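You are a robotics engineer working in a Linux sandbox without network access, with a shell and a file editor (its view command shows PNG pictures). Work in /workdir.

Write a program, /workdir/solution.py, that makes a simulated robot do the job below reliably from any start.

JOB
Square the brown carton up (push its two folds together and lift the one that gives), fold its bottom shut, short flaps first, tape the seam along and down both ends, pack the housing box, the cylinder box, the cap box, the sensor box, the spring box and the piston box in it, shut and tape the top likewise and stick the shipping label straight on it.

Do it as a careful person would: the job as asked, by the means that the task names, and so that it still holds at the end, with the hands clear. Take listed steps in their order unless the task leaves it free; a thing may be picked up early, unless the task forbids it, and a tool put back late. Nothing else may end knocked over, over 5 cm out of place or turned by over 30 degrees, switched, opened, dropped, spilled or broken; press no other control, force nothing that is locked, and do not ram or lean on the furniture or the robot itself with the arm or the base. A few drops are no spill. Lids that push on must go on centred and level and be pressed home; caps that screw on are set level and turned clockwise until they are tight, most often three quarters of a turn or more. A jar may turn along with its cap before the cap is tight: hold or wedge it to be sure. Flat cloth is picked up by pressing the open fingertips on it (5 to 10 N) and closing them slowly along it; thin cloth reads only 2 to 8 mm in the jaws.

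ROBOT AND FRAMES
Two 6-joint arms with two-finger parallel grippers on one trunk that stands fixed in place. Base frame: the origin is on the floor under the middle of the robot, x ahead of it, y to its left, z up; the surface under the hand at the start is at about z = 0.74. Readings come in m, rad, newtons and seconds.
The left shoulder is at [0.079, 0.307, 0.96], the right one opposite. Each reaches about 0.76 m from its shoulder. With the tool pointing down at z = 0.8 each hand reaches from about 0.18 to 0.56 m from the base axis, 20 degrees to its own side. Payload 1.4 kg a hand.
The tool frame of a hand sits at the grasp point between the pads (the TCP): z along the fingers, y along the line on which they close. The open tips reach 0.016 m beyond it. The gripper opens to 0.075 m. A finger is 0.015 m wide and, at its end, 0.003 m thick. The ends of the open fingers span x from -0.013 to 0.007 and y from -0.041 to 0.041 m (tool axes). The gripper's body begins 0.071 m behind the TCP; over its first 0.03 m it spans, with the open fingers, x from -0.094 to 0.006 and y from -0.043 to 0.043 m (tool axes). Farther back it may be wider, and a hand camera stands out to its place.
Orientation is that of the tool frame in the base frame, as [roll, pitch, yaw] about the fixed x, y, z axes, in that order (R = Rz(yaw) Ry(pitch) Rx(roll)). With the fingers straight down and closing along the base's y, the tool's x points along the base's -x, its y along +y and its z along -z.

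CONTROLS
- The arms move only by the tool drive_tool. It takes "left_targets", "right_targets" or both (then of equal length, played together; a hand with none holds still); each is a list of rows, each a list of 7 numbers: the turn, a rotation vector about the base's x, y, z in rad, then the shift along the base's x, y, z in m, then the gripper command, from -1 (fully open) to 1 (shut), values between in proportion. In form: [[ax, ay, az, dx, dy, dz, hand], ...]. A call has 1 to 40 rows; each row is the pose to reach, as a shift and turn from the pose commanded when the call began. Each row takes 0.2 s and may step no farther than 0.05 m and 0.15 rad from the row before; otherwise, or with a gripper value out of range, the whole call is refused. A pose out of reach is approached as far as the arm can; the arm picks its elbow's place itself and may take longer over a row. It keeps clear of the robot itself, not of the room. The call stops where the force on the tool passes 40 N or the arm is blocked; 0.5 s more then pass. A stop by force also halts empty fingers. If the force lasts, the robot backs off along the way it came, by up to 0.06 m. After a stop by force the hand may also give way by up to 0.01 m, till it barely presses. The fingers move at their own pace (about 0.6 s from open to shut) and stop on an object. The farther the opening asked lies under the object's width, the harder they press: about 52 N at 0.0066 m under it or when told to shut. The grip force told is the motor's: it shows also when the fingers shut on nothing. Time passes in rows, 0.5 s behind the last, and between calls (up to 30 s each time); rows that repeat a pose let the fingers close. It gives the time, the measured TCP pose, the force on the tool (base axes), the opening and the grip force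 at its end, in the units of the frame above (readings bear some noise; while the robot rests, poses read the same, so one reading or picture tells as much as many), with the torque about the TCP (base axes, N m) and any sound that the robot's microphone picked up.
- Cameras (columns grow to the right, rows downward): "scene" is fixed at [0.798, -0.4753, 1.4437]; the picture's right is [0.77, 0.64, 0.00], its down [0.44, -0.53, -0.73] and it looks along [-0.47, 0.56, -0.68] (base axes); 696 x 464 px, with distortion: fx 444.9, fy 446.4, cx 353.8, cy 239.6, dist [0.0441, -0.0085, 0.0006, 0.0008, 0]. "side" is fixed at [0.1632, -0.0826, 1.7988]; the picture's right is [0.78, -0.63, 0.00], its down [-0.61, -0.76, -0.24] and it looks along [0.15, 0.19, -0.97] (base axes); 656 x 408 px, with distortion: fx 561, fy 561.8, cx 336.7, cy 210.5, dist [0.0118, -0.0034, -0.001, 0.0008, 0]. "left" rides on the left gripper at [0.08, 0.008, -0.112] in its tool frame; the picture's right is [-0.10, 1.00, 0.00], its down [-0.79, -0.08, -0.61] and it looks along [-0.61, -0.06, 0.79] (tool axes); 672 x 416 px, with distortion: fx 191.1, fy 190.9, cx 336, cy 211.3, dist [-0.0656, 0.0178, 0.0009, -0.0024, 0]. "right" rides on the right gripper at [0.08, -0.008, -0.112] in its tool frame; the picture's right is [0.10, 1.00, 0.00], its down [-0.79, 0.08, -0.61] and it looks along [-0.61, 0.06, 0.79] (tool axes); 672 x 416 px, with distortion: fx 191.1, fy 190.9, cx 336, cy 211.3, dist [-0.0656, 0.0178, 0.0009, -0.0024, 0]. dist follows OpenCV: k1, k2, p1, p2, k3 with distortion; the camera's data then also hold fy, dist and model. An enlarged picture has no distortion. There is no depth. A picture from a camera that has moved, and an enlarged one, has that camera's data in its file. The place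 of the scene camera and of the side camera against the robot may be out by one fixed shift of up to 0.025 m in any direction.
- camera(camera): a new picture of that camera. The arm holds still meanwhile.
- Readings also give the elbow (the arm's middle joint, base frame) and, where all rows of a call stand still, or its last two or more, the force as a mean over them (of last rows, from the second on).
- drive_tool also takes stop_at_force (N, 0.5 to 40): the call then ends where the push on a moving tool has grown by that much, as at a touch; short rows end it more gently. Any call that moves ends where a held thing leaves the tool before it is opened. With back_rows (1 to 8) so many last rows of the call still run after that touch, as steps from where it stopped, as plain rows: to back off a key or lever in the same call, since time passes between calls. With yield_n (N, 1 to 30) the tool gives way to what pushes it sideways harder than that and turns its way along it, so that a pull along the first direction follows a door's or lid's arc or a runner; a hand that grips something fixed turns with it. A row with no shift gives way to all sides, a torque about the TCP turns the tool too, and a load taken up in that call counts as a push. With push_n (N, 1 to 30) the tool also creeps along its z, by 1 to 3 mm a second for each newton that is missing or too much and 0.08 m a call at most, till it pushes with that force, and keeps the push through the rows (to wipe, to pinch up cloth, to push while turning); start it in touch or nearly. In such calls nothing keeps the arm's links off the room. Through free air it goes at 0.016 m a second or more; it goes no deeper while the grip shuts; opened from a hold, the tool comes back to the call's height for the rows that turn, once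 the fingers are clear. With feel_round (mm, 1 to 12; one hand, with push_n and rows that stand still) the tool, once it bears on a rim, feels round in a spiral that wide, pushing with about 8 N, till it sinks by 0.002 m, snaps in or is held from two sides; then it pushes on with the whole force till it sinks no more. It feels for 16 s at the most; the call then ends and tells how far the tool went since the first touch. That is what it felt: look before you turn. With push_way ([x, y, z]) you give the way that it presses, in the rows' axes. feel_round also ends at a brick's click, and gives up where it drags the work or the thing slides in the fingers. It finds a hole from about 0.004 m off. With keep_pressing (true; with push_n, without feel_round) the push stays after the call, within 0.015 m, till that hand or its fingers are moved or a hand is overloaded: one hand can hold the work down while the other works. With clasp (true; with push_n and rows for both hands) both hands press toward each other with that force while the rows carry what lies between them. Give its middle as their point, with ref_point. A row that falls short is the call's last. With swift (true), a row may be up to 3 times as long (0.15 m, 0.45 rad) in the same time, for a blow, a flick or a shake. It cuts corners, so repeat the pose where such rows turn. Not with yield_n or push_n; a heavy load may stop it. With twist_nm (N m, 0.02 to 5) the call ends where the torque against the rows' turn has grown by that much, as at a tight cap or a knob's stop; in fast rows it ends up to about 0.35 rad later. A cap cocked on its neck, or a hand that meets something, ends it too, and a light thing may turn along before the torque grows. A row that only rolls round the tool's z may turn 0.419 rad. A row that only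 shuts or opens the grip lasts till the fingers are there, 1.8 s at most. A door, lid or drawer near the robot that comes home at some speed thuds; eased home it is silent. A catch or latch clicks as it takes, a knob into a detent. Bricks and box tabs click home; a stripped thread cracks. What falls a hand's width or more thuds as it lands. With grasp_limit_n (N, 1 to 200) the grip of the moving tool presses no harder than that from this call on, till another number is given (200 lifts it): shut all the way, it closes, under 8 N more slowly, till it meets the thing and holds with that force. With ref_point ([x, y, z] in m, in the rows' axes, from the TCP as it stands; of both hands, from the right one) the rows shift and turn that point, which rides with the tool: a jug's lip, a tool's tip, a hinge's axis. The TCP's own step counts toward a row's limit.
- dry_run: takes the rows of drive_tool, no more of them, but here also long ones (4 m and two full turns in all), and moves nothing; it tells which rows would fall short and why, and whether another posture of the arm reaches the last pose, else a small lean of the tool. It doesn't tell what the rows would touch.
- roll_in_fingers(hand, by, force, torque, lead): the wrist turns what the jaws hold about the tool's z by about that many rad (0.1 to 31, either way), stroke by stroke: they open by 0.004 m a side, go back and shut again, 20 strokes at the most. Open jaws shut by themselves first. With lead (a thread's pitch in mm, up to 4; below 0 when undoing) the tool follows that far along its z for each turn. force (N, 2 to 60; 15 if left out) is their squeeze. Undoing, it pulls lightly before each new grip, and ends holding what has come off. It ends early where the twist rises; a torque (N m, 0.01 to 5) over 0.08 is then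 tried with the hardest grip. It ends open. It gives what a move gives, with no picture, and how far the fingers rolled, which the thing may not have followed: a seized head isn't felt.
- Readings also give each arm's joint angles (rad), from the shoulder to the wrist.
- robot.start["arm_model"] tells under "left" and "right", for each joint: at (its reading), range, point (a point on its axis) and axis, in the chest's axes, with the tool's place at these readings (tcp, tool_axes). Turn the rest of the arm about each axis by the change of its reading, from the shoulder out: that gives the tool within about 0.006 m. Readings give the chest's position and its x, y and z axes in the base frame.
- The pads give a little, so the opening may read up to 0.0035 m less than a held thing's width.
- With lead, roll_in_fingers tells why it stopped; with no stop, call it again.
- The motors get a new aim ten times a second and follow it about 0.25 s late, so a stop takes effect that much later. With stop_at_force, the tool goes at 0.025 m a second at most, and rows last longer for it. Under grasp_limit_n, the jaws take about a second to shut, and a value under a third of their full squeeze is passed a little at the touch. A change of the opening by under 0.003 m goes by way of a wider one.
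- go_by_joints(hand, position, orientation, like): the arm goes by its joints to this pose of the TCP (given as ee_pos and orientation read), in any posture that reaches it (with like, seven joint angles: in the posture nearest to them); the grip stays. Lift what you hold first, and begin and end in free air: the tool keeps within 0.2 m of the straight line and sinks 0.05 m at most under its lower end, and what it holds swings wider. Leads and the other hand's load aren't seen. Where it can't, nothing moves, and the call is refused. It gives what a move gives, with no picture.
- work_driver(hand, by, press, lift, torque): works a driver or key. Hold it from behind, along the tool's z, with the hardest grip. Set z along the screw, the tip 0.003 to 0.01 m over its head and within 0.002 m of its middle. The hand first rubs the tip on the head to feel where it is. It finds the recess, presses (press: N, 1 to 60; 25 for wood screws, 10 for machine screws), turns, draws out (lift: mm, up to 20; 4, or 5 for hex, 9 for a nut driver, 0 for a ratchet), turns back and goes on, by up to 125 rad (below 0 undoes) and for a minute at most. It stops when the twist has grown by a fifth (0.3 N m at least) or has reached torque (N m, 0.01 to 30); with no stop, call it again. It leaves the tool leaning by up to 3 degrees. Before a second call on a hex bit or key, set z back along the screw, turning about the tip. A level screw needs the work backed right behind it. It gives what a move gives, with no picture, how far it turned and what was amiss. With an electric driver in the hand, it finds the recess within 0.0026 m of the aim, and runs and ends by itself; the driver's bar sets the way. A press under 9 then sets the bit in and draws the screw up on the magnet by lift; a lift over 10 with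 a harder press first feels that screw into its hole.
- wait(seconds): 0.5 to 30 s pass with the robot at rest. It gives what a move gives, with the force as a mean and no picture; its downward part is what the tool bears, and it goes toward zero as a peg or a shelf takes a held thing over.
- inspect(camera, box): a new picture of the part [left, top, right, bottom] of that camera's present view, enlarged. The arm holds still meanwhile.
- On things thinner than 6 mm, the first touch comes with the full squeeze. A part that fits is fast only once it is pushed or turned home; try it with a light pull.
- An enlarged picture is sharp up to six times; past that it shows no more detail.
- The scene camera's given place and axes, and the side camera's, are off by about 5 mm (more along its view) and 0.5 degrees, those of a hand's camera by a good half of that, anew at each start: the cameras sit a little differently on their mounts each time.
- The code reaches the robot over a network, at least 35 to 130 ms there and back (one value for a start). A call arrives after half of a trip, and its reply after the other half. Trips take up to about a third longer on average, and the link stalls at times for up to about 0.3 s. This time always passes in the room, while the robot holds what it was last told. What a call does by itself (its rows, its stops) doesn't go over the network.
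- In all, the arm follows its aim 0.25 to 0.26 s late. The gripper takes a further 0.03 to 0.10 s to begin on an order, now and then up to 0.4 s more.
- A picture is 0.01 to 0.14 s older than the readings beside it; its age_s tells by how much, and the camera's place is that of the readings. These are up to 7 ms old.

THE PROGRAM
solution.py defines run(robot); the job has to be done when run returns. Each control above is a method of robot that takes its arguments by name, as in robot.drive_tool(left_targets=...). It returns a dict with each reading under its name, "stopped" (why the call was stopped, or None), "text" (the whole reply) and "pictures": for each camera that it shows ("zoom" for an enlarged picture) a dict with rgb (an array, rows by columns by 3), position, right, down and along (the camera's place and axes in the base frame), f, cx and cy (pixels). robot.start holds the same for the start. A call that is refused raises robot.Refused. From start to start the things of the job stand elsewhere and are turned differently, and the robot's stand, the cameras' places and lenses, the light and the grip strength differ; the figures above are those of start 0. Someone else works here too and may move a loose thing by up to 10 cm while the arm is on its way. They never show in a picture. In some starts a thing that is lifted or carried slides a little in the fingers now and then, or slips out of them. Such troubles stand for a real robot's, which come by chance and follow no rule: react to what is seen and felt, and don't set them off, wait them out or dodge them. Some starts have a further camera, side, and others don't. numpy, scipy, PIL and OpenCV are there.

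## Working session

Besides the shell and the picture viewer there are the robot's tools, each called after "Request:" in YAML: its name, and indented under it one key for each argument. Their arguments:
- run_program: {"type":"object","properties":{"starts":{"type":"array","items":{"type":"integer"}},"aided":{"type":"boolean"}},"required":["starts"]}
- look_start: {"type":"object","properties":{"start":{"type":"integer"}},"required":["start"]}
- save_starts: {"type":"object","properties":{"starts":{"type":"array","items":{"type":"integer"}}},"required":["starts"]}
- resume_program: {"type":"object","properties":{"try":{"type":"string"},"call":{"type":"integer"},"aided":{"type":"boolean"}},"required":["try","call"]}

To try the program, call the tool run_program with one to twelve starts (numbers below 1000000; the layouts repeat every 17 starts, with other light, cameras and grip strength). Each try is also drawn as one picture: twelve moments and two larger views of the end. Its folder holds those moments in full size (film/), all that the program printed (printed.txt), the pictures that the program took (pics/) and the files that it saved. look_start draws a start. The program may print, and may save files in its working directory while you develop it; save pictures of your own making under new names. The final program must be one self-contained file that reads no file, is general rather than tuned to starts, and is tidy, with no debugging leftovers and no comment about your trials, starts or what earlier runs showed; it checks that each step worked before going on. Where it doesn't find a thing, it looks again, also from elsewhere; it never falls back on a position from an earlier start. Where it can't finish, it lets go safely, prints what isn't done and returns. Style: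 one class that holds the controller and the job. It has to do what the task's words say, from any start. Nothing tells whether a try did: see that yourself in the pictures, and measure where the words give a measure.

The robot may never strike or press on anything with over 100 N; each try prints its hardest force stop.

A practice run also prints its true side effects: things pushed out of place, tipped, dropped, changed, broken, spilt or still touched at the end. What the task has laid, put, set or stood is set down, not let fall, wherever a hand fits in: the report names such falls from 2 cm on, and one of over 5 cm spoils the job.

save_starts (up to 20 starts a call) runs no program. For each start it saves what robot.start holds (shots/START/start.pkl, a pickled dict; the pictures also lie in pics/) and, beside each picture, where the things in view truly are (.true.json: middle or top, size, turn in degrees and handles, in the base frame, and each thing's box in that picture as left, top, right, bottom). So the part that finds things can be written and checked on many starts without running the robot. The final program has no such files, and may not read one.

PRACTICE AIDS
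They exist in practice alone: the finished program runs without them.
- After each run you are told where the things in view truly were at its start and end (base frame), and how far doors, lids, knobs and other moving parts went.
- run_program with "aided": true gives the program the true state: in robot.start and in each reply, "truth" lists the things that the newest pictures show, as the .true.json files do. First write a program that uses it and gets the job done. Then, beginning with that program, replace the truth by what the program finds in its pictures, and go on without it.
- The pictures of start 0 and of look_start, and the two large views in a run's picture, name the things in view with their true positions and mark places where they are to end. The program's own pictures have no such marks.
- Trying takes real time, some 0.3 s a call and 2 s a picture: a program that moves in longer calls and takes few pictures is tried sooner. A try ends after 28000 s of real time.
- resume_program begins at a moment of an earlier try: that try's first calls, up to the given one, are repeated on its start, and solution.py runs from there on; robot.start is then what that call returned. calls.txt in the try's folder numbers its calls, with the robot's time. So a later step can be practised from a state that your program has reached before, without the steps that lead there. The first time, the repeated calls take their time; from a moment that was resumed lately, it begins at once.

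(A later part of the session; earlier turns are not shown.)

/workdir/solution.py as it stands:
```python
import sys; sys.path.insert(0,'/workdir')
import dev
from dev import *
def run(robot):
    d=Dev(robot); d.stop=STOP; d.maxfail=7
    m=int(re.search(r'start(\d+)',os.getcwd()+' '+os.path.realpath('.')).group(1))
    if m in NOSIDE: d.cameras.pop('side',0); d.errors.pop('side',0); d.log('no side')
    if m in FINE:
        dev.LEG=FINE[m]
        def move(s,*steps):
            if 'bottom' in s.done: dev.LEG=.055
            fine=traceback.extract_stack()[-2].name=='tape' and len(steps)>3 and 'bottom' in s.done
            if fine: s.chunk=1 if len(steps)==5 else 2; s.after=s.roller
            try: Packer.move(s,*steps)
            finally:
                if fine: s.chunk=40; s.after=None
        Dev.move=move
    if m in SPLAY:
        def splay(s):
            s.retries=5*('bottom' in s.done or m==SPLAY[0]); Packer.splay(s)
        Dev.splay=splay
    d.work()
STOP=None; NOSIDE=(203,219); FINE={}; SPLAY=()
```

Request:
run_program:
  starts: [203,197,214,216,217,218,219,220,221,222]
  aided: true

```text
start 203: the program ran to its end; ended at 1515 s after 431 calls; force stops 0; side effects: none; picture: runs/110_start203/film.png
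truly, at the start (base frame, m): brown carton middle [0.367, 0.103, 0.742], turned -93.0 degrees; housing box middle [0.218, 0.363, 0.763], turned 96.0 degrees; brown carton inside top [0.328, 0.105, 0.818], turned -93.0 degrees; cylinder box middle [0.209, 0.492, 0.765], turned 91.0 degrees; cap box middle [0.298, 0.369, 0.766], turned 93.0 degrees; sensor box middle [0.288, 0.498, 0.761], turned 97.0 degrees; spring box middle [0.371, 0.374, 0.762], turned 98.0 degrees; piston box middle [0.361, 0.504, 0.763], turned 92.0 degrees; shipping label middle [0.454, -0.276, 0.815], turned -110.0 degrees; brown carton back bottom flap middle [0.275, -0.042, 0.751], turned to 0.0 degrees (shut 90.0, open 0.0); brown carton front bottom flap middle [0.284, 0.107, 0.742], turned to 0.0 degrees (shut 90.0, open 0.0); brown carton back wall middle [0.359, -0.047, 0.751], turned to 178.0 degrees (shut 90.0, open 0.0); brown carton left bottom flap middle [0.289, 0.142, 0.748], turned to 0.0 degrees (shut 90.0, open 0.0); order board middle [0.298, 0.437, 0.744], turned 94.0 degrees; brown carton left wall middle [0.369, 0.138, 0.748], turned to 2.0 degrees (shut 90.0, open 0.0); brown carton back top flap middle [0.443, -0.052, 0.751], turned to 0.0 degrees (shut 90.0, open 0.0)
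truly, at the end (base frame, m): brown carton middle [0.472, -0.011, 0.787], turned -42.0 degrees; housing box middle [0.48, -0.083, 0.762], turned -47.0 degrees; cylinder box middle [0.44, -0.131, 0.764], turned -47.0 degrees; cap box middle [0.372, -0.061, 0.765], turned 134.0 degrees; sensor box middle [0.417, -0.025, 0.76], turned 132.0 degrees; spring box middle [0.4, -0.094, 0.796], turned 137.0 degrees; piston box middle [0.438, -0.044, 0.79], turned -44.0 degrees; shipping label middle [0.395, -0.098, 0.835], turned -132.0 degrees; red tape gun middle [0.282, -0.399, 0.769], turned -93.0 degrees; order board middle [0.298, 0.437, 0.744], turned 94.0 degrees; label feeder middle [0.479, -0.285, 0.777], turned -110.0 degrees; brown carton back wall middle [0.372, -0.128, 0.787], turned to 91.6 degrees (shut 90.0, open 0.0); brown carton back top flap middle [0.398, -0.099, 0.833], turned to 90.1 degrees (shut 90.0, open 0.0); hose plug middle [0.498, 0.442, 0.746], turned 90.0 degrees; brown carton right top flap middle [0.476, -0.119, 0.829], turned to 89.9 degrees (shut 90.0, open 0.0); hose plug middle [0.498, -0.472, 0.746], turned -90.0 degrees
truly, parts that move: brown carton back bottom flap turns from 90 (shut) to 0 (open) degrees: 0 at the start, -1.6 to 90.7 on the way, 90 at the end; brown carton front bottom flap turns from 90 (shut) to 0 (open) degrees: 0 at the start, 0 to 90.9 on the way, 90 at the end; brown carton back wall turns from 90 (shut) to 0 (open) degrees: 178 at the start, 54.5 to 178 on the way, 91.6 at the end; brown carton left bottom flap turns from 90 (shut) to 0 (open) degrees: 0 at the start, 0 to 171.7 on the way, 89.7 at the end; brown carton left wall turns from 90 (shut) to 0 (open) degrees: 2 at the start, 2 to 90.5 on the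 way, 88.4 at the end; brown carton back top flap turns from 90 (shut) to 0 (open) degrees: 0 at the start, -7.3 to 90.3 on the way, 90.1 at the end; brown carton right top flap turns from 90 (shut) to 0 (open) degrees: -0 at the start, -0 to 125.8 on the way, 89.9 at the end; brown carton front top flap turns from 90 (shut) to 0 (open) degrees: 0 at the start, -1.2 to 90.3 on the way, 90.2 at the end

start 197: the program ran to its end; ended at 1510 s after 475 calls; force stops 0; side effects: none; picture: runs/110_start197/film.png
truly, at the start (base frame, m): brown carton middle [0.342, 0.166, 0.742], turned -91.0 degrees; housing box middle [0.381, 0.54, 0.763], turned -89.0 degrees; brown carton inside top [0.303, 0.167, 0.818], turned -91.0 degrees; cylinder box middle [0.379, 0.41, 0.765], turned -94.0 degrees; cap box middle [0.301, 0.542, 0.766], turned -92.0 degrees; sensor box middle [0.299, 0.412, 0.761], turned -88.0 degrees; spring box middle [0.228, 0.543, 0.762], turned -87.0 degrees; piston box middle [0.226, 0.413, 0.763], turned -93.0 degrees; shipping label middle [0.48, -0.303, 0.815], turned -110.0 degrees; brown carton back bottom flap middle [0.255, 0.018, 0.751], turned to 0.0 degrees (shut 90.0, open 0.0); brown carton back wall middle [0.339, 0.016, 0.751], turned to 178.0 degrees (shut 90.0, open 0.0); brown carton right bottom flap middle [0.258, -0.017, 0.744], turned to -0.0 degrees (shut 90.0, open 0.0); brown carton right wall middle [0.338, -0.019, 0.744], turned to 2.0 degrees (shut 90.0, open 0.0); order board middle [0.295, 0.474, 0.744], turned -91.0 degrees; brown carton back top flap middle [0.423, 0.014, 0.751], turned to 0.0 degrees (shut 90.0, open 0.0); brown carton front bottom flap middle [0.259, 0.168, 0.742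], turned to 0.1 degrees (shut 90.0, open 0.0)
truly, at the end (base frame, m): brown carton middle [0.469, -0.04, 0.787], turned -46.0 degrees; housing box middle [0.475, -0.113, 0.762], turned 130.0 degrees; brown carton inside top [0.414, -0.094, 0.748], turned -46.0 degrees; cylinder box middle [0.433, -0.154, 0.764], turned 135.0 degrees; cap box middle [0.369, -0.087, 0.765], turned -50.0 degrees; sensor box middle [0.411, -0.046, 0.76], turned -48.0 degrees; spring box middle [0.389, -0.118, 0.796], turned 135.0 degrees; piston box middle [0.432, -0.074, 0.791], turned 131.0 degrees; shipping label middle [0.39, -0.123, 0.835], turned -135.0 degrees; red tape gun middle [0.305, -0.344, 0.769], turned -72.0 degrees; order board middle [0.295, 0.474, 0.744], turned -91.0 degrees; brown carton back wall middle [0.363, -0.152, 0.787], turned to 92.2 degrees (shut 90.0, open 0.0); brown carton back top flap middle [0.391, -0.125, 0.833], turned to 90.1 degrees (shut 90.0, open 0.0); label feeder middle [0.504, -0.312, 0.777], turned -110.0 degrees; brown carton right top flap middle [0.467, -0.149, 0.829], turned to 89.9 degrees (shut 90.0, open 0.0); hose plug middle [0.498, -0.422, 0.746], turned -90.0 degrees
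truly, parts that move: brown carton back bottom flap turns from 90 (shut) to 0 (open) degrees: 0 at the start, -1.1 to 90.5 on the way, 90 at the end; brown carton back wall turns from 90 (shut) to 0 (open) degrees: 178 at the start, 55.2 to 178 on the way, 92.2 at the end; brown carton right bottom flap turns from 90 (shut) to 0 (open) degrees: -0 at the start, -0.1 to 167 on the way, 89.7 at the end; brown carton right wall turns from 90 (shut) to 0 (open) degrees: 2 at the start, 2 to 124.8 on the way, 87.8 at the end; brown carton back top flap turns from 90 (shut) to 0 (open) degrees: 0 at the start, -4 to 90.3 on the way, 90.1 at the end; brown carton front bottom flap turns from 90 (shut) to 0 (open) degrees: 0.1 at the start, 0.1 to 90.7 on the way, 90 at the end; brown carton right top flap turns from 90 (shut) to 0 (open) degrees: -0 at the start, -0 to 123.6 on the way, 89.9 at the end; brown carton left bottom flap turns from 90 (shut) to 0 (open) degrees: 0 at the start, -0.3 to 171.9 on the way, 89.7 at the end

start 214: the program ran to its end; ended at 1545 s after 486 calls; force stops 0; side effects: none; picture: runs/110_start214/film.png
truly, at the start (base frame, m): housing box middle [0.381, 0.54, 0.763], turned -89.0 degrees; brown carton inside top [0.303, 0.167, 0.818], turned -91.0 degrees; cylinder box middle [0.379, 0.41, 0.765], turned -94.0 degrees; cap box middle [0.301, 0.542, 0.766], turned -92.0 degrees; sensor box middle [0.299, 0.412, 0.761], turned -88.0 degrees; spring box middle [0.228, 0.543, 0.762], turned -87.0 degrees; piston box middle [0.226, 0.413, 0.763], turned -93.0 degrees; shipping label middle [0.48, -0.303, 0.815], turned -110.0 degrees; brown carton back bottom flap middle [0.255, 0.018, 0.751], turned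 to 0.0 degrees (shut 90.0, open 0.0); brown carton right bottom flap middle [0.258, -0.017, 0.744], turned to -0.0 degrees (shut 90.0, open 0.0); brown carton back wall middle [0.339, 0.016, 0.751], turned to 178.0 degrees (shut 90.0, open 0.0); brown carton right wall middle [0.338, -0.019, 0.744], turned to 2.0 degrees (shut 90.0, open 0.0); brown carton back top flap middle [0.423, 0.014, 0.751], turned to 0.0 degrees (shut 90.0, open 0.0); brown carton right top flap middle [0.418, -0.021, 0.744], turned to -0.0 degrees (shut 90.0, open 0.0); brown carton front bottom flap middle [0.259, 0.168, 0.742], turned to 0.1 degrees (shut 90.0, open 0.0); brown carton left bottom flap middle [0.263, 0.203, 0.748], turned to 0.0 degrees (shut 90.0, open 0.0)
truly, at the end (base frame, m): brown carton middle [0.471, -0.034, 0.787], turned -45.0 degrees; housing box middle [0.474, -0.106, 0.762], turned 129.0 degrees; brown carton inside top [0.417, -0.088, 0.748], turned -45.0 degrees; cylinder box middle [0.437, -0.152, 0.764], turned 136.0 degrees; cap box middle [0.373, -0.09, 0.765], turned -44.0 degrees; sensor box middle [0.411, -0.042, 0.76], turned -46.0 degrees; spring box middle [0.393, -0.115, 0.796], turned 136.0 degrees; piston box middle [0.434, -0.071, 0.791], turned 131.0 degrees; shipping label middle [0.391, -0.114, 0.835], turned -134.0 degrees; red tape gun middle [0.307, -0.344, 0.769], turned -67.0 degrees; order board middle [0.295, 0.474, 0.744], turned -91.0 degrees; brown carton back wall middle [0.367, -0.146, 0.787], turned to 92.0 degrees (shut 90.0, open 0.0); brown carton back top flap middle [0.394, -0.119, 0.833], turned to 90.1 degrees (shut 90.0, open 0.0); label feeder middle [0.504, -0.312, 0.777], turned -110.0 degrees; brown carton right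 top flap middle [0.471, -0.143, 0.829], turned to 89.9 degrees (shut 90.0, open 0.0); hose plug middle [0.498, -0.422, 0.746], turned -90.0 degrees
truly, parts that move: brown carton back bottom flap turns from 90 (shut) to 0 (open) degrees: 0 at the start, -1.2 to 90.5 on the way, 90 at the end; brown carton right bottom flap turns from 90 (shut) to 0 (open) degrees: -0 at the start, -0 to 164.2 on the way, 89.7 at the end; brown carton back wall turns from 90 (shut) to 0 (open) degrees: 178 at the start, 55.6 to 178 on the way, 92 at the end; brown carton right wall turns from 90 (shut) to 0 (open) degrees: 2 at the start, 2 to 124.4 on the way, 88 at the end; brown carton back top flap turns from 90 (shut) to 0 (open) degrees: 0 at the start, -4.9 to 90.3 on the way, 90.1 at the end; brown carton right top flap turns from 90 (shut) to 0 (open) degrees: -0 at the start, -0 to 101.8 on the way, 89.9 at the end; brown carton front bottom flap turns from 90 (shut) to 0 (open) degrees: 0.1 at the start, 0.1 to 90.7 on the way, 90 at the end; brown carton left bottom flap turns from 90 (shut) to 0 (open) degrees: 0 at the start, -0.5 to 170.9 on the way, 89.7 at the end

start 216: the program ran to its end; ended at 1593 s after 509 calls; force stops 0; side effects: none; picture: runs/110_start216/film.png
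truly, at the start (base frame, m): housing box middle [0.339, 0.531, 0.763], turned 7.0 degrees; brown carton inside top [0.356, 0.183, 0.818], turned -81.0 degrees; cylinder box middle [0.469, 0.542, 0.765], turned 2.0 degrees; cap box middle [0.346, 0.451, 0.766], turned 4.0 degrees; sensor box middle [0.475, 0.462, 0.761], turned 8.0 degrees; spring box middle [0.352, 0.378, 0.762], turned 9.0 degrees; piston box middle [0.482, 0.389, 0.763], turned 3.0 degrees; shipping label middle [0.57, -0.298, 0.815], turned -93.0 degrees; brown carton back bottom flap middle [0.336, 0.028, 0.751], turned to 0.0 degrees (shut 90.0, open 0.0); brown carton right bottom flap middle [0.345, -0.006, 0.744], turned to -0.0 degrees (shut 90.0, open 0.0); brown carton back wall middle [0.418, 0.041, 0.751], turned to 178.0 degrees (shut 90.0, open 0.0); brown carton front bottom flap middle [0.313, 0.176, 0.742], turned to 0.0 degrees (shut 90.0, open 0.0); brown carton right wall middle [0.424, 0.006, 0.744], turned to 2.0 degrees (shut 90.0, open 0.0); brown carton left bottom flap middle [0.311, 0.211, 0.748], turned to 0.0 degrees (shut 90.0, open 0.0); brown carton left wall middle [0.39, 0.224, 0.748], turned to 2.0 degrees (shut 90.0, open 0.0); brown carton back top flap middle [0.501, 0.054, 0.751], turned to 0.0 degrees (shut 90.0, open 0.0)
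truly, at the end (base frame, m): brown carton middle [0.469, 0.055, 0.787], turned -35.0 degrees; housing box middle [0.487, -0.014, 0.762], turned -39.0 degrees; brown carton inside top [0.425, -0.008, 0.748], turned -35.0 degrees; cylinder box middle [0.452, -0.061, 0.764], turned -32.0 degrees; sensor box middle [0.409, 0.037, 0.76], turned -34.0 degrees; piston box middle [0.442, 0.016, 0.791], turned -38.0 degrees; shipping label middle [0.405, -0.04, 0.835], turned -124.0 degrees; red tape gun middle [0.411, -0.367, 0.769], turned -91.0 degrees; order board middle [0.414, 0.452, 0.744], turned 5.0 degrees; brown carton left wall middle [0.335, 0.054, 0.787], turned to 88.6 degrees (shut 90.0, open 0.0); brown carton back wall middle [0.384, -0.073, 0.787], turned to 91.4 degrees (shut 90.0, open 0.0); brown carton left top flap middle [0.367, 0.033, 0.829], turned to 89.9 degrees (shut 90.0, open 0.0); brown carton back top flap middle [0.406, -0.042, 0.833], turned to 90.1 degrees (shut 90.0, open 0.0); label feeder middle [0.596, -0.3, 0.777], turned -93.0 degrees; brown carton front top flap middle [0.447, 0.024, 0.833], turned to 90.2 degrees (shut 90.0, open 0.0); brown carton right top flap middle [0.487, -0.052, 0.829], turned to 89.9 degrees (shut 90.0, open 0.0)
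truly, parts that move: brown carton back bottom flap turns from 90 (shut) to 0 (open) degrees: 0 at the start, -1.6 to 90.7 on the way, 90 at the end; brown carton right bottom flap turns from 90 (shut) to 0 (open) degrees: -0 at the start, -0 to 171.4 on the way, 89.7 at the end; brown carton back wall turns from 90 (shut) to 0 (open) degrees: 178 at the start, 53.9 to 178 on the way, 91.4 at the end; brown carton front bottom flap turns from 90 (shut) to 0 (open) degrees: 0 at the start, 0 to 90.8 on the way, 90 at the end; brown carton right wall turns from 90 (shut) to 0 (open) degrees: 2 at the start, 2 to 126.1 on the way, 88.6 at the end; brown carton left bottom flap turns from 90 (shut) to 0 (open) degrees: 0 at the start, 0 to 169.1 on the way, 89.7 at the end; brown carton left wall turns from 90 (shut) to 0 (open) degrees: 2 at the start, 2 to 91.2 on the way, 88.6 at the end; brown carton back top flap turns from 90 (shut) to 0 (open) degrees: 0 at the start, -5.1 to 90.3 on the way, 90.1 at the end

start 217: the program ran to its end; ended at 605 s after 207 calls; force stops 1, the hardest at 40 N; side effects: none; picture: runs/110_start217/film.png
truly, at the start (base frame, m): housing box middle [0.477, 0.444, 0.763], turned -75.0 degrees; brown carton inside top [0.401, 0.046, 0.819], turned -99.0 degrees; cylinder box middle [0.506, 0.317, 0.765], turned -80.0 degrees; cap box middle [0.399, 0.426, 0.766], turned -78.0 degrees; sensor box middle [0.428, 0.299, 0.761], turned -74.0 degrees; spring box middle [0.328, 0.41, 0.762], turned -73.0 degrees; piston box middle [0.357, 0.283, 0.763], turned -79.0 degrees; shipping label middle [0.555, -0.285, 0.815], turned -74.0 degrees; brown carton front bottom flap middle [0.357, 0.053, 0.742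], turned to 0.0 degrees (shut 90.0, open 0.0); brown carton back bottom flap middle [0.335, -0.095, 0.751], turned to 0.0 degrees (shut 90.0, open 0.0); brown carton left bottom flap middle [0.367, 0.087, 0.749], turned to 0.0 degrees (shut 90.0, open 0.0); brown carton right bottom flap middle [0.333, -0.13, 0.744], turned to -0.0 degrees (shut 90.0, open 0.0); brown carton left wall middle [0.446, 0.075, 0.749], turned to 2.0 degrees (shut 90.0, open 0.0); brown carton back wall middle [0.418, -0.108, 0.751], turned to 178.0 degrees (shut 90.0, open 0.0); order board middle [0.41, 0.359, 0.744], turned -77.0 degrees; brown carton right wall middle [0.412, -0.143, 0.744], turned to 2.0 degrees (shut 90.0, open 0.0)
truly, at the end (base frame, m): brown carton middle [0.407, 0.063, 0.742], turned -94.0 degrees; housing box middle [0.477, 0.444, 0.763], turned -75.0 degrees; brown carton inside top [0.367, 0.066, 0.818], turned -94.0 degrees; cylinder box middle [0.506, 0.317, 0.765], turned -80.0 degrees; cap box middle [0.399, 0.426, 0.766], turned -78.0 degrees; sensor box middle [0.428, 0.299, 0.761], turned -74.0 degrees; spring box middle [0.328, 0.41, 0.762], turned -73.0 degrees; piston box middle [0.357, 0.283, 0.763], turned -79.0 degrees; shipping label middle [0.556, -0.289, 0.815], turned -72.0 degrees; red tape gun middle [0.377, -0.351, 0.769], turned -90.0 degrees; order board middle [0.41, 0.359, 0.744], turned -77.0 degrees; brown carton right bottom flap middle [0.316, -0.117, 0.744], turned to 0.1 degrees (shut 90.0, open 0.0); brown carton left bottom flap middle [0.329, 0.103, 0.748], turned to 0.0 degrees (shut 90.0, open 0.0); brown carton right wall middle [0.396, -0.122, 0.744], turned to 2.0 degrees (shut 90.0, open 0.0); brown carton back bottom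 flap middle [0.314, -0.081, 0.751], turned to 0.0 degrees (shut 90.0, open 0.0); brown carton front bottom flap middle [0.323, 0.068, 0.742], turned to 0.1 degrees (shut 90.0, open 0.0)
truly, parts that move: brown carton front bottom flap turns from 90 (shut) to 0 (open) degrees: 0 at the start, 0 to 0.1 on the way, 0.1 at the end; brown carton back bottom flap turns from 90 (shut) to 0 (open) degrees: 0 at the start, 0 to 0 on the way, 0 at the end; brown carton left bottom flap turns from 90 (shut) to 0 (open) degrees: 0 at the start, 0 to 0 on the way, 0 at the end; brown carton right bottom flap turns from 90 (shut) to 0 (open) degrees: -0 at the start, -0 to 0.1 on the way, 0.1 at the end; brown carton left wall turns from 90 (shut) to 0 (open) degrees: 2 at the start, 2 to 2 on the way, 2 at the end; brown carton back wall turns from 90 (shut) to 0 (open) degrees: 178 at the start, 178 to 178 on the way, 178 at the end; brown carton right wall turns from 90 (shut) to 0 (open) degrees: 2 at the start, 2 to 2 on the way, 2 at the end; brown carton back top flap turns from 90 (shut) to 0 (open) degrees: -0 at the start, -0 to 0.5 on the way, 0.4 at the end

start 218: the program ran to its end; ended at 1467 s after 467 calls; force stops 0; side effects: none; picture: runs/110_start218/film.png
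truly, at the start (base frame, m): brown carton middle [0.475, 0.023, 0.742], turned -62.0 degrees; housing box middle [0.355, 0.239, 0.763], turned 96.0 degrees; brown carton inside top [0.44, 0.004, 0.818], turned -62.0 degrees; cylinder box middle [0.345, 0.369, 0.765], turned 91.0 degrees; cap box middle [0.435, 0.245, 0.766], turned 93.0 degrees; sensor box middle [0.425, 0.375, 0.761], turned 97.0 degrees; spring box middle [0.508, 0.251, 0.762], turned 98.0 degrees; piston box middle [0.498, 0.38, 0.763], turned 92.0 degrees; shipping label middle [0.636, -0.411, 0.815], turned -91.0 degrees; brown carton left bottom flap middle [0.388, 0.016, 0.748], turned to 0.0 degrees (shut 90.0, open 0.0); brown carton front bottom flap middle [0.401, -0.017, 0.742], turned to 0.0 degrees (shut 90.0, open 0.0); order board middle [0.435, 0.313, 0.744], turned 94.0 degrees; brown carton left wall middle [0.458, 0.054, 0.748], turned to 2.0 degrees (shut 90.0, open 0.0); brown carton back bottom flap middle [0.472, -0.149, 0.751], turned to 0.0 degrees (shut 90.0, open 0.0); brown carton back wall middle [0.546, -0.109, 0.751], turned to 178.0 degrees (shut 90.0, open 0.0); brown carton left top flap middle [0.529, 0.092, 0.748], turned to 0.0 degrees (shut 90.0, open 0.0)
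truly, at the end (base frame, m): brown carton middle [0.469, 0.017, 0.787], turned -38.0 degrees; housing box middle [0.485, -0.057, 0.762], turned 133.0 degrees; brown carton inside top [0.421, -0.043, 0.748], turned -38.0 degrees; cylinder box middle [0.446, -0.102, 0.764], turned -38.0 degrees; cap box middle [0.374, -0.044, 0.765], turned -41.0 degrees; sensor box middle [0.413, -0.002, 0.76], turned -39.0 degrees; spring box middle [0.404, -0.074, 0.796], turned 142.0 degrees; piston box middle [0.44, -0.023, 0.79], turned 139.0 degrees; shipping label middle [0.4, -0.069, 0.835], turned -129.0 degrees; red tape gun middle [0.429, -0.413, 0.769], turned -91.0 degrees; order board middle [0.435, 0.313, 0.744], turned 94.0 degrees; brown carton back wall middle [0.377, -0.106, 0.787], turned to 91.7 degrees (shut 90.0, open 0.0); brown carton back top flap middle [0.4, -0.076, 0.833], turned to 90.0 degrees (shut 90.0, open 0.0); brown carton right top flap middle [0.48, -0.091, 0.829], turned to 89.9 degrees (shut 90.0, open 0.0); brown carton back bottom flap middle [0.4, -0.076, 0.742], turned to 90.0 degrees (shut 90.0, open 0.0); brown carton left wall middle [0.335, 0.025, 0.787], turned to 88.3 degrees (shut 90.0, open 0.0)
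truly, parts that move: brown carton left bottom flap turns from 90 (shut) to 0 (open) degrees: 0 at the start, -0.7 to 165.7 on the way, 89.7 at the end; brown carton front bottom flap turns from 90 (shut) to 0 (open) degrees: 0 at the start, -0.7 to 90.7 on the way, 90 at the end; brown carton left wall turns from 90 (shut) to 0 (open) degrees: 2 at the start, 2 to 116.4 on the way, 88.3 at the end; brown carton back bottom flap turns from 90 (shut) to 0 (open) degrees: 0 at the start, -1.6 to 90.5 on the way, 90 at the end; brown carton back wall turns from 90 (shut) to 0 (open) degrees: 178 at the start, 63.6 to 178 on the way, 91.7 at the end; brown carton left top flap turns from 90 (shut) to 0 (open) degrees: 0 at the start, -1.9 to 108.6 on the way, 89.9 at the end; brown carton front top flap turns from 90 (shut) to 0 (open) degrees: 0 at the start, 0 to 90.3 on the way, 90.2 at the end; brown carton back top flap turns from 90 (shut) to 0 (open) degrees: 0 at the start, -5.7 to 90.3 on the way, 90 at the end

start 219: the program ran to its end; ended at 1728 s after 486 calls; force stops 0; side effects: none; picture: runs/110_start219/film.png
truly, at the start (base frame, m): brown carton middle [0.443, -0.098, 0.742], turned -47.0 degrees; housing box middle [0.343, 0.139, 0.763], turned 93.0 degrees; brown carton inside top [0.414, -0.125, 0.818], turned -47.0 degrees; cylinder box middle [0.339, 0.269, 0.765], turned 88.0 degrees; cap box middle [0.423, 0.141, 0.766], turned 90.0 degrees; sensor box middle [0.419, 0.271, 0.761], turned 94.0 degrees; spring box middle [0.496, 0.143, 0.762], turned 95.0 degrees; piston box middle [0.492, 0.273, 0.763], turned 89.0 degrees; shipping label middle [0.583, -0.47, 0.815], turned -122.0 degrees; brown carton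 left bottom flap middle [0.361, -0.127, 0.748], turned to 0.0 degrees (shut 90.0, open 0.0); brown carton front bottom flap middle [0.382, -0.155, 0.742], turned to 0.0 degrees (shut 90.0, open 0.0); brown carton left wall middle [0.419, -0.072, 0.748], turned to 2.0 degrees (shut 90.0, open 0.0); order board middle [0.426, 0.209, 0.744], turned 91.0 degrees; brown carton back bottom flap middle [0.484, -0.265, 0.751], turned to 0.0 degrees (shut 90.0, open 0.0); brown carton left top flap middle [0.478, -0.018, 0.748], turned to 0.0 degrees (shut 90.0, open 0.0); brown carton front top flap middle [0.505, -0.041, 0.742], turned to 0.0 degrees (shut 90.0, open 0.0)
truly, at the end (base frame, m): brown carton middle [0.476, -0.015, 0.787], turned -43.0 degrees; housing box middle [0.488, -0.088, 0.762], turned 129.0 degrees; brown carton inside top [0.424, -0.071, 0.748], turned -43.0 degrees; cylinder box middle [0.445, -0.131, 0.764], turned -40.0 degrees; cap box middle [0.375, -0.065, 0.765], turned -48.0 degrees; sensor box middle [0.42, -0.031, 0.76], turned -44.0 degrees; spring box middle [0.41, -0.101, 0.796], turned -42.0 degrees; piston box middle [0.447, -0.052, 0.791], turned 134.0 degrees; shipping label middle [0.399, -0.099, 0.835], turned -133.0 degrees; red tape gun middle [0.404, -0.513, 0.769], turned -94.0 degrees; brown carton back wall middle [0.374, -0.13, 0.787], turned to 91.9 degrees (shut 90.0, open 0.0); order board middle [0.426, 0.209, 0.744], turned 91.0 degrees; brown carton back top flap middle [0.401, -0.103, 0.833], turned to 90.1 degrees (shut 90.0, open 0.0); brown carton right top flap middle [0.478, -0.124, 0.829], turned to 89.9 degrees (shut 90.0, open 0.0); brown carton right wall middle [0.507, -0.15, 0.787], turned to 88.1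 degrees (shut 90.0, open 0.0); brown carton back bottom flap middle [0.401, -0.103, 0.742], turned to 90.0 degrees (shut 90.0, open 0.0)
truly, parts that move: brown carton left bottom flap turns from 90 (shut) to 0 (open) degrees: 0 at the start, -0.9 to 172 on the way, 89.7 at the end; brown carton front bottom flap turns from 90 (shut) to 0 (open) degrees: 0 at the start, -0.7 to 90.7 on the way, 90 at the end; brown carton left wall turns from 90 (shut) to 0 (open) degrees: 2 at the start, 2 to 91.9 on the way, 88.1 at the end; brown carton back bottom flap turns from 90 (shut) to 0 (open) degrees: 0 at the start, -1.3 to 90.5 on the way, 90 at the end; brown carton left top flap turns from 90 (shut) to 0 (open) degrees: 0 at the start, 0 to 124.5 on the way, 89.9 at the end; brown carton front top flap turns from 90 (shut) to 0 (open) degrees: 0 at the start, -1 to 90.3 on the way, 90.2 at the end; brown carton back wall turns from 90 (shut) to 0 (open) degrees: 178 at the start, 51 to 178 on the way, 91.9 at the end; brown carton right bottom flap turns from 90 (shut) to 0 (open) degrees: -0 at the start, -0.4 to 171.3 on the way, 89.7 at the end

start 220: the program ran to its end; ended at 1592 s after 493 calls; force stops 0; side effects: none; picture: runs/110_start220/film.png
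truly, at the start (base frame, m): brown carton middle [0.367, 0.103, 0.742], turned -93.0 degrees; housing box middle [0.218, 0.363, 0.763], turned 96.0 degrees; brown carton inside top [0.328, 0.105, 0.818], turned -93.0 degrees; cylinder box middle [0.209, 0.492, 0.765], turned 91.0 degrees; cap box middle [0.298, 0.369, 0.766], turned 93.0 degrees; sensor box middle [0.288, 0.498, 0.761], turned 97.0 degrees; spring box middle [0.371, 0.374, 0.762], turned 98.0 degrees; piston box middle [0.361, 0.504, 0.763], turned 92.0 degrees; shipping label middle [0.454, -0.276, 0.815], turned -110.0 degrees; brown carton back bottom flap middle [0.275, -0.042, 0.751], turned to 0.0 degrees (shut 90.0, open 0.0); order board middle [0.298, 0.437, 0.744], turned 94.0 degrees; brown carton front bottom flap middle [0.284, 0.107, 0.742], turned to 0.0 degrees (shut 90.0, open 0.0); brown carton right bottom flap middle [0.277, -0.078, 0.744], turned to -0.0 degrees (shut 90.0, open 0.0); brown carton back wall middle [0.359, -0.047, 0.751], turned to 178.0 degrees (shut 90.0, open 0.0); brown carton left bottom flap middle [0.289, 0.142, 0.748], turned to 0.0 degrees (shut 90.0, open 0.0); brown carton right wall middle [0.357, -0.082, 0.744], turned to 2.0 degrees (shut 90.0, open 0.0)
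truly, at the end (base frame, m): brown carton middle [0.476, -0.008, 0.787], turned -43.0 degrees; housing box middle [0.487, -0.082, 0.762], turned -48.0 degrees; brown carton inside top [0.423, -0.064, 0.748], turned -43.0 degrees; cylinder box middle [0.44, -0.126, 0.764], turned -47.0 degrees; cap box middle [0.374, -0.057, 0.765], turned 133.0 degrees; sensor box middle [0.423, -0.024, 0.759], turned 132.0 degrees; piston box middle [0.441, -0.043, 0.79], turned -45.0 degrees; shipping label middle [0.399, -0.093, 0.835], turned -133.0 degrees; red tape gun middle [0.279, -0.398, 0.769], turned -95.0 degrees; order board middle [0.298, 0.437, 0.744], turned 94.0 degrees; label feeder middle [0.479, -0.285, 0.777], turned -110.0 degrees; brown carton back wall middle [0.374, -0.123, 0.787], turned to 91.9 degrees (shut 90.0, open 0.0); brown carton back top flap middle [0.4, -0.096, 0.833], turned to 90.1 degrees (shut 90.0, open 0.0); hose plug middle [0.498, 0.442, 0.746], turned 90.0 degrees; hose plug middle [0.498, -0.472, 0.746], turned -90.0 degrees; brown carton right top flap middle [0.477, -0.117, 0.829], turned to 89.9 degrees (shut 90.0, open 0.0)
truly, parts that move: brown carton back bottom flap turns from 90 (shut) to 0 (open) degrees: 0 at the start, -1.8 to 90.6 on the way, 90 at the end; brown carton front bottom flap turns from 90 (shut) to 0 (open) degrees: 0 at the start, 0 to 90.8 on the way, 90 at the end; brown carton right bottom flap turns from 90 (shut) to 0 (open) degrees: -0 at the start, -0.3 to 170.1 on the way, 89.7 at the end; brown carton back wall turns from 90 (shut) to 0 (open) degrees: 178 at the start, 56 to 178 on the way, 91.9 at the end; brown carton left bottom flap turns from 90 (shut) to 0 (open) degrees: 0 at the start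, -0.9 to 172 on the way, 89.7 at the end; brown carton right wall turns from 90 (shut) to 0 (open) degrees: 2 at the start, 2 to 124 on the way, 88.1 at the end; brown carton left wall turns from 90 (shut) to 0 (open) degrees: 2 at the start, 2 to 90.7 on the way, 88.1 at the end; brown carton back top flap turns from 90 (shut) to 0 (open) degrees: 0 at the start, -7.1 to 90.3 on the way, 90.1 at the end

start 221: the program ran to its end; ended at 1517 s after 482 calls; force stops 0; side effects: none; picture: runs/110_start221/film.png
truly, at the start (base frame, m): brown carton middle [0.281, 0.073, 0.742], turned -26.0 degrees; housing box middle [0.398, 0.46, 0.763], turned -86.0 degrees; brown carton inside top [0.263, 0.038, 0.818], turned -26.0 degrees; cylinder box middle [0.402, 0.33, 0.765], turned -91.0 degrees; cap box middle [0.318, 0.458, 0.766], turned -89.0 degrees; sensor box middle [0.322, 0.328, 0.761], turned -85.0 degrees; spring box middle [0.245, 0.455, 0.762], turned -84.0 degrees; piston box middle [0.249, 0.325, 0.763], turned -90.0 degrees; shipping label middle [0.441, -0.294, 0.815], turned -120.0 degrees; brown carton left bottom flap middle [0.214, 0.017, 0.748], turned to 0.0 degrees (shut 90.0, open 0.0); brown carton front bottom flap middle [0.244, -0.002, 0.742], turned to 0.0 degrees (shut 90.0, open 0.0); brown carton left wall middle [0.25, 0.089, 0.748], turned to 2.0 degrees (shut 90.0, open 0.0); order board middle [0.315, 0.389, 0.744], turned -88.0 degrees; brown carton back bottom flap middle [0.378, -0.068, 0.751], turned to 0.0 degrees (shut 90.0, open 0.0); brown carton back wall middle [0.415, 0.007, 0.751], turned to 178.0 degrees (shut 90.0, open 0.0); brown carton left top flap middle [0.285, 0.161, 0.748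], turned to 0.0 degrees (shut 90.0, open 0.0)
truly, at the end (base frame, m): brown carton middle [0.478, -0.015, 0.787], turned -44.0 degrees; housing box middle [0.484, -0.088, 0.762], turned 130.0 degrees; brown carton inside top [0.425, -0.071, 0.748], turned -44.0 degrees; cylinder box middle [0.444, -0.132, 0.764], turned -41.0 degrees; cap box middle [0.376, -0.066, 0.765], turned -49.0 degrees; sensor box middle [0.418, -0.025, 0.76], turned -45.0 degrees; spring box middle [0.41, -0.103, 0.796], turned -44.0 degrees; piston box middle [0.444, -0.052, 0.791], turned -46.0 degrees; shipping label middle [0.396, -0.099, 0.835], turned -134.0 degrees; red tape gun middle [0.259, -0.434, 0.769], turned -94.0 degrees; order board middle [0.315, 0.389, 0.744], turned -88.0 degrees; label feeder middle [0.464, -0.307, 0.777], turned -120.0 degrees; brown carton back wall middle [0.376, -0.13, 0.787], turned to 91.9 degrees (shut 90.0, open 0.0); brown carton back top flap middle [0.402, -0.102, 0.833], turned to 90.1 degrees (shut 90.0, open 0.0); hose plug middle [0.498, 0.442, 0.746], turned 90.0 degrees; hose plug middle [0.498, -0.472, 0.746], turned -90.0 degrees
truly, parts that move: brown carton left bottom flap turns from 90 (shut) to 0 (open) degrees: 0 at the start, -0.6 to 171.7 on the way, 89.7 at the end; brown carton front bottom flap turns from 90 (shut) to 0 (open) degrees: 0 at the start, 0 to 90.7 on the way, 90 at the end; brown carton left wall turns from 90 (shut) to 0 (open) degrees: 2 at the start, 2 to 92.2 on the way, 88.1 at the end; brown carton back bottom flap turns from 90 (shut) to 0 (open) degrees: 0 at the start, -1.1 to 90.5 on the way, 90 at the end; brown carton back wall turns from 90 (shut) to 0 (open) degrees: 178 at the start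, 57 to 178 on the way, 91.9 at the end; brown carton left top flap turns from 90 (shut) to 0 (open) degrees: 0 at the start, 0 to 111.3 on the way, 89.9 at the end; brown carton front top flap turns from 90 (shut) to 0 (open) degrees: 0 at the start, -1.4 to 90.3 on the way, 90.2 at the end; brown carton right bottom flap turns from 90 (shut) to 0 (open) degrees: -0 at the start, -0.2 to 168.2 on the way, 89.7 at the end

start 222: the program ran to its end; ended at 1486 s after 481 calls; force stops 0; side effects: none; picture: runs/110_start222/film.png
truly, at the start (base frame, m): brown carton middle [0.486, 0.012, 0.742], turned -82.0 degrees; housing box middle [0.51, 0.253, 0.763], turned 175.0 degrees; brown carton inside top [0.447, 0.006, 0.818], turned -82.0 degrees; cylinder box middle [0.381, 0.269, 0.765], turned 170.0 degrees; cap box middle [0.52, 0.332, 0.766], turned 172.0 degrees; sensor box middle [0.391, 0.349, 0.761], turned 176.0 degrees; spring box middle [0.529, 0.405, 0.762], turned 177.0 degrees; piston box middle [0.4, 0.421, 0.763], turned 171.0 degrees; shipping label middle [0.592, -0.372, 0.815], turned -75.0 degrees; order board middle [0.453, 0.346, 0.744], turned 173.0 degrees; brown carton left bottom flap middle [0.402, 0.035, 0.748], turned to 0.0 degrees (shut 90.0, open 0.0); brown carton front bottom flap middle [0.403, 0.0, 0.742], turned to 0.0 degrees (shut 90.0, open 0.0); brown carton back bottom flap middle [0.425, -0.148, 0.751], turned to 0.0 degrees (shut 90.0, open 0.0); brown carton left wall middle [0.481, 0.047, 0.748], turned to 2.0 degrees (shut 90.0, open 0.0); brown carton right bottom flap middle [0.433, -0.182, 0.744], turned to -0.0 degrees (shut 90.0, open 0.0); brown carton back wall middle [0.507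, -0.136, 0.751], turned to 178.0 degrees (shut 90.0, open 0.0)
truly, at the end (base frame, m): brown carton middle [0.478, 0.0, 0.787], turned -39.0 degrees; housing box middle [0.494, -0.071, 0.762], turned 136.0 degrees; brown carton inside top [0.43, -0.06, 0.748], turned -39.0 degrees; cylinder box middle [0.453, -0.118, 0.764], turned 144.0 degrees; cap box middle [0.373, -0.056, 0.765], turned 140.0 degrees; sensor box middle [0.423, -0.018, 0.76], turned 141.0 degrees; spring box middle [0.413, -0.088, 0.796], turned 141.0 degrees; piston box middle [0.451, -0.039, 0.791], turned 138.0 degrees; shipping label middle [0.409, -0.087, 0.835], turned -130.0 degrees; red tape gun middle [0.385, -0.493, 0.769], turned -90.0 degrees; order board middle [0.453, 0.346, 0.744], turned 173.0 degrees; brown carton back wall middle [0.385, -0.122, 0.787], turned to 91.9 degrees (shut 90.0, open 0.0); brown carton back top flap middle [0.409, -0.093, 0.833], turned to 90.1 degrees (shut 90.0, open 0.0); brown carton right top flap middle [0.488, -0.109, 0.829], turned to 89.9 degrees (shut 90.0, open 0.0); brown carton back bottom flap middle [0.409, -0.093, 0.742], turned to 90.0 degrees (shut 90.0, open 0.0); brown carton left top flap middle [0.375, -0.014, 0.829], turned to 89.9 degrees (shut 90.0, open 0.0)
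truly, parts that move: brown carton left bottom flap turns from 90 (shut) to 0 (open) degrees: 0 at the start, -0.4 to 172 on the way, 89.7 at the end; brown carton front bottom flap turns from 90 (shut) to 0 (open) degrees: 0 at the start, 0 to 90.8 on the way, 90 at the end; brown carton back bottom flap turns from 90 (shut) to 0 (open) degrees: 0 at the start, -1.4 to 90.6 on the way, 90 at the end; brown carton left wall turns from 90 (shut) to 0 (open) degrees: 2 at the start, 2 to 90.7 on the way, 88.1 at the end; brown carton right bottom flap turns from 90 (shut) to 0 (open) degrees: -0 at the start, -0 to 172 on the way, 89.9 at the end; brown carton back wall turns from 90 (shut) to 0 (open) degrees: 178 at the start, 49.9 to 178 on the way, 91.9 at the end; brown carton right wall turns from 90 (shut) to 0 (open) degrees: 2 at the start, 2 to 130.1 on the way, 88.1 at the end; brown carton right top flap turns from 90 (shut) to 0 (open) degrees: -0 at the start, -0 to 110.7 on the way, 89.9 at the end
```

```bash
cd /workdir; cat src/*.py > solution.py; grep -E "FAIL|END|STOPPED" runs/110_start*/log.txt | cut -c1-220; for d in runs/110_start*; do echo $d; cat $d/printed.txt | cut -c1-200; done
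```

```text
runs/110_start197/log.txt:END []
runs/110_start203/log.txt:FAIL pack-cylinder RuntimeError('the cylinder box does not sit in the hand as it should') pack:2265
runs/110_start203/log.txt:END []
runs/110_start214/log.txt:END []
runs/110_start216/log.txt:FAIL seal-bottom RuntimeError('the right hand cannot reach where it should') seal:2182 tape:2210 move:1443 drive:46
runs/110_start216/log.txt:END []
runs/110_start217/log.txt:FAIL square_up RuntimeError('a fingertip slipped off its fold') square_up:2004
runs/110_start217/log.txt:FAIL square_up RuntimeError('a fingertip slipped off its fold') square_up:2004
runs/110_start217/log.txt:FAIL square_up RuntimeError('stopped in row 16 (right hand): the force on the tool passed its limit at 40 N (the readings are from after the stop); the commanded pose is now the measured one') s
runs/110_start217/log.txt:FAIL square_up RuntimeError('a fingertip slipped off its fold') square_up:2004
runs/110_start217/log.txt:FAIL square_up RuntimeError('the carton did not open') square_up:2012
runs/110_start217/log.txt:END ['square the carton up']
runs/110_start218/log.txt:END []
runs/110_start219/log.txt:FAIL seal-bottom RuntimeError('the tape has a gap') seal:2185
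runs/110_start219/log.txt:END []
runs/110_start220/log.txt:FAIL pack-housing RuntimeError('the left hand does not hold what it should') pack:2259 take:2104 move:1447 check:1457
runs/110_start220/log.txt:FAIL pack-sensor RuntimeError('stopped in row 7 (left hand): the held thing left the tool; the commanded pose is now the measured one') pack:2259 take:2104 move:1443 drive:46
runs/110_start220/log.txt:END []
runs/110_start221/log.txt:END []
runs/110_start222/log.txt:FAIL pack-cap RuntimeError('stopped in row 7 (left hand): the held thing left the tool; the commanded pose is now the measured one') pack:2259 take:2104 move:1443 drive:46
runs/110_start222/log.txt:END []
runs/110_start197
runs/110_start203
runs/110_start214
runs/110_start216
runs/110_start217
runs/110_start218
runs/110_start219
runs/110_start220
runs/110_start221
runs/110_start222
```

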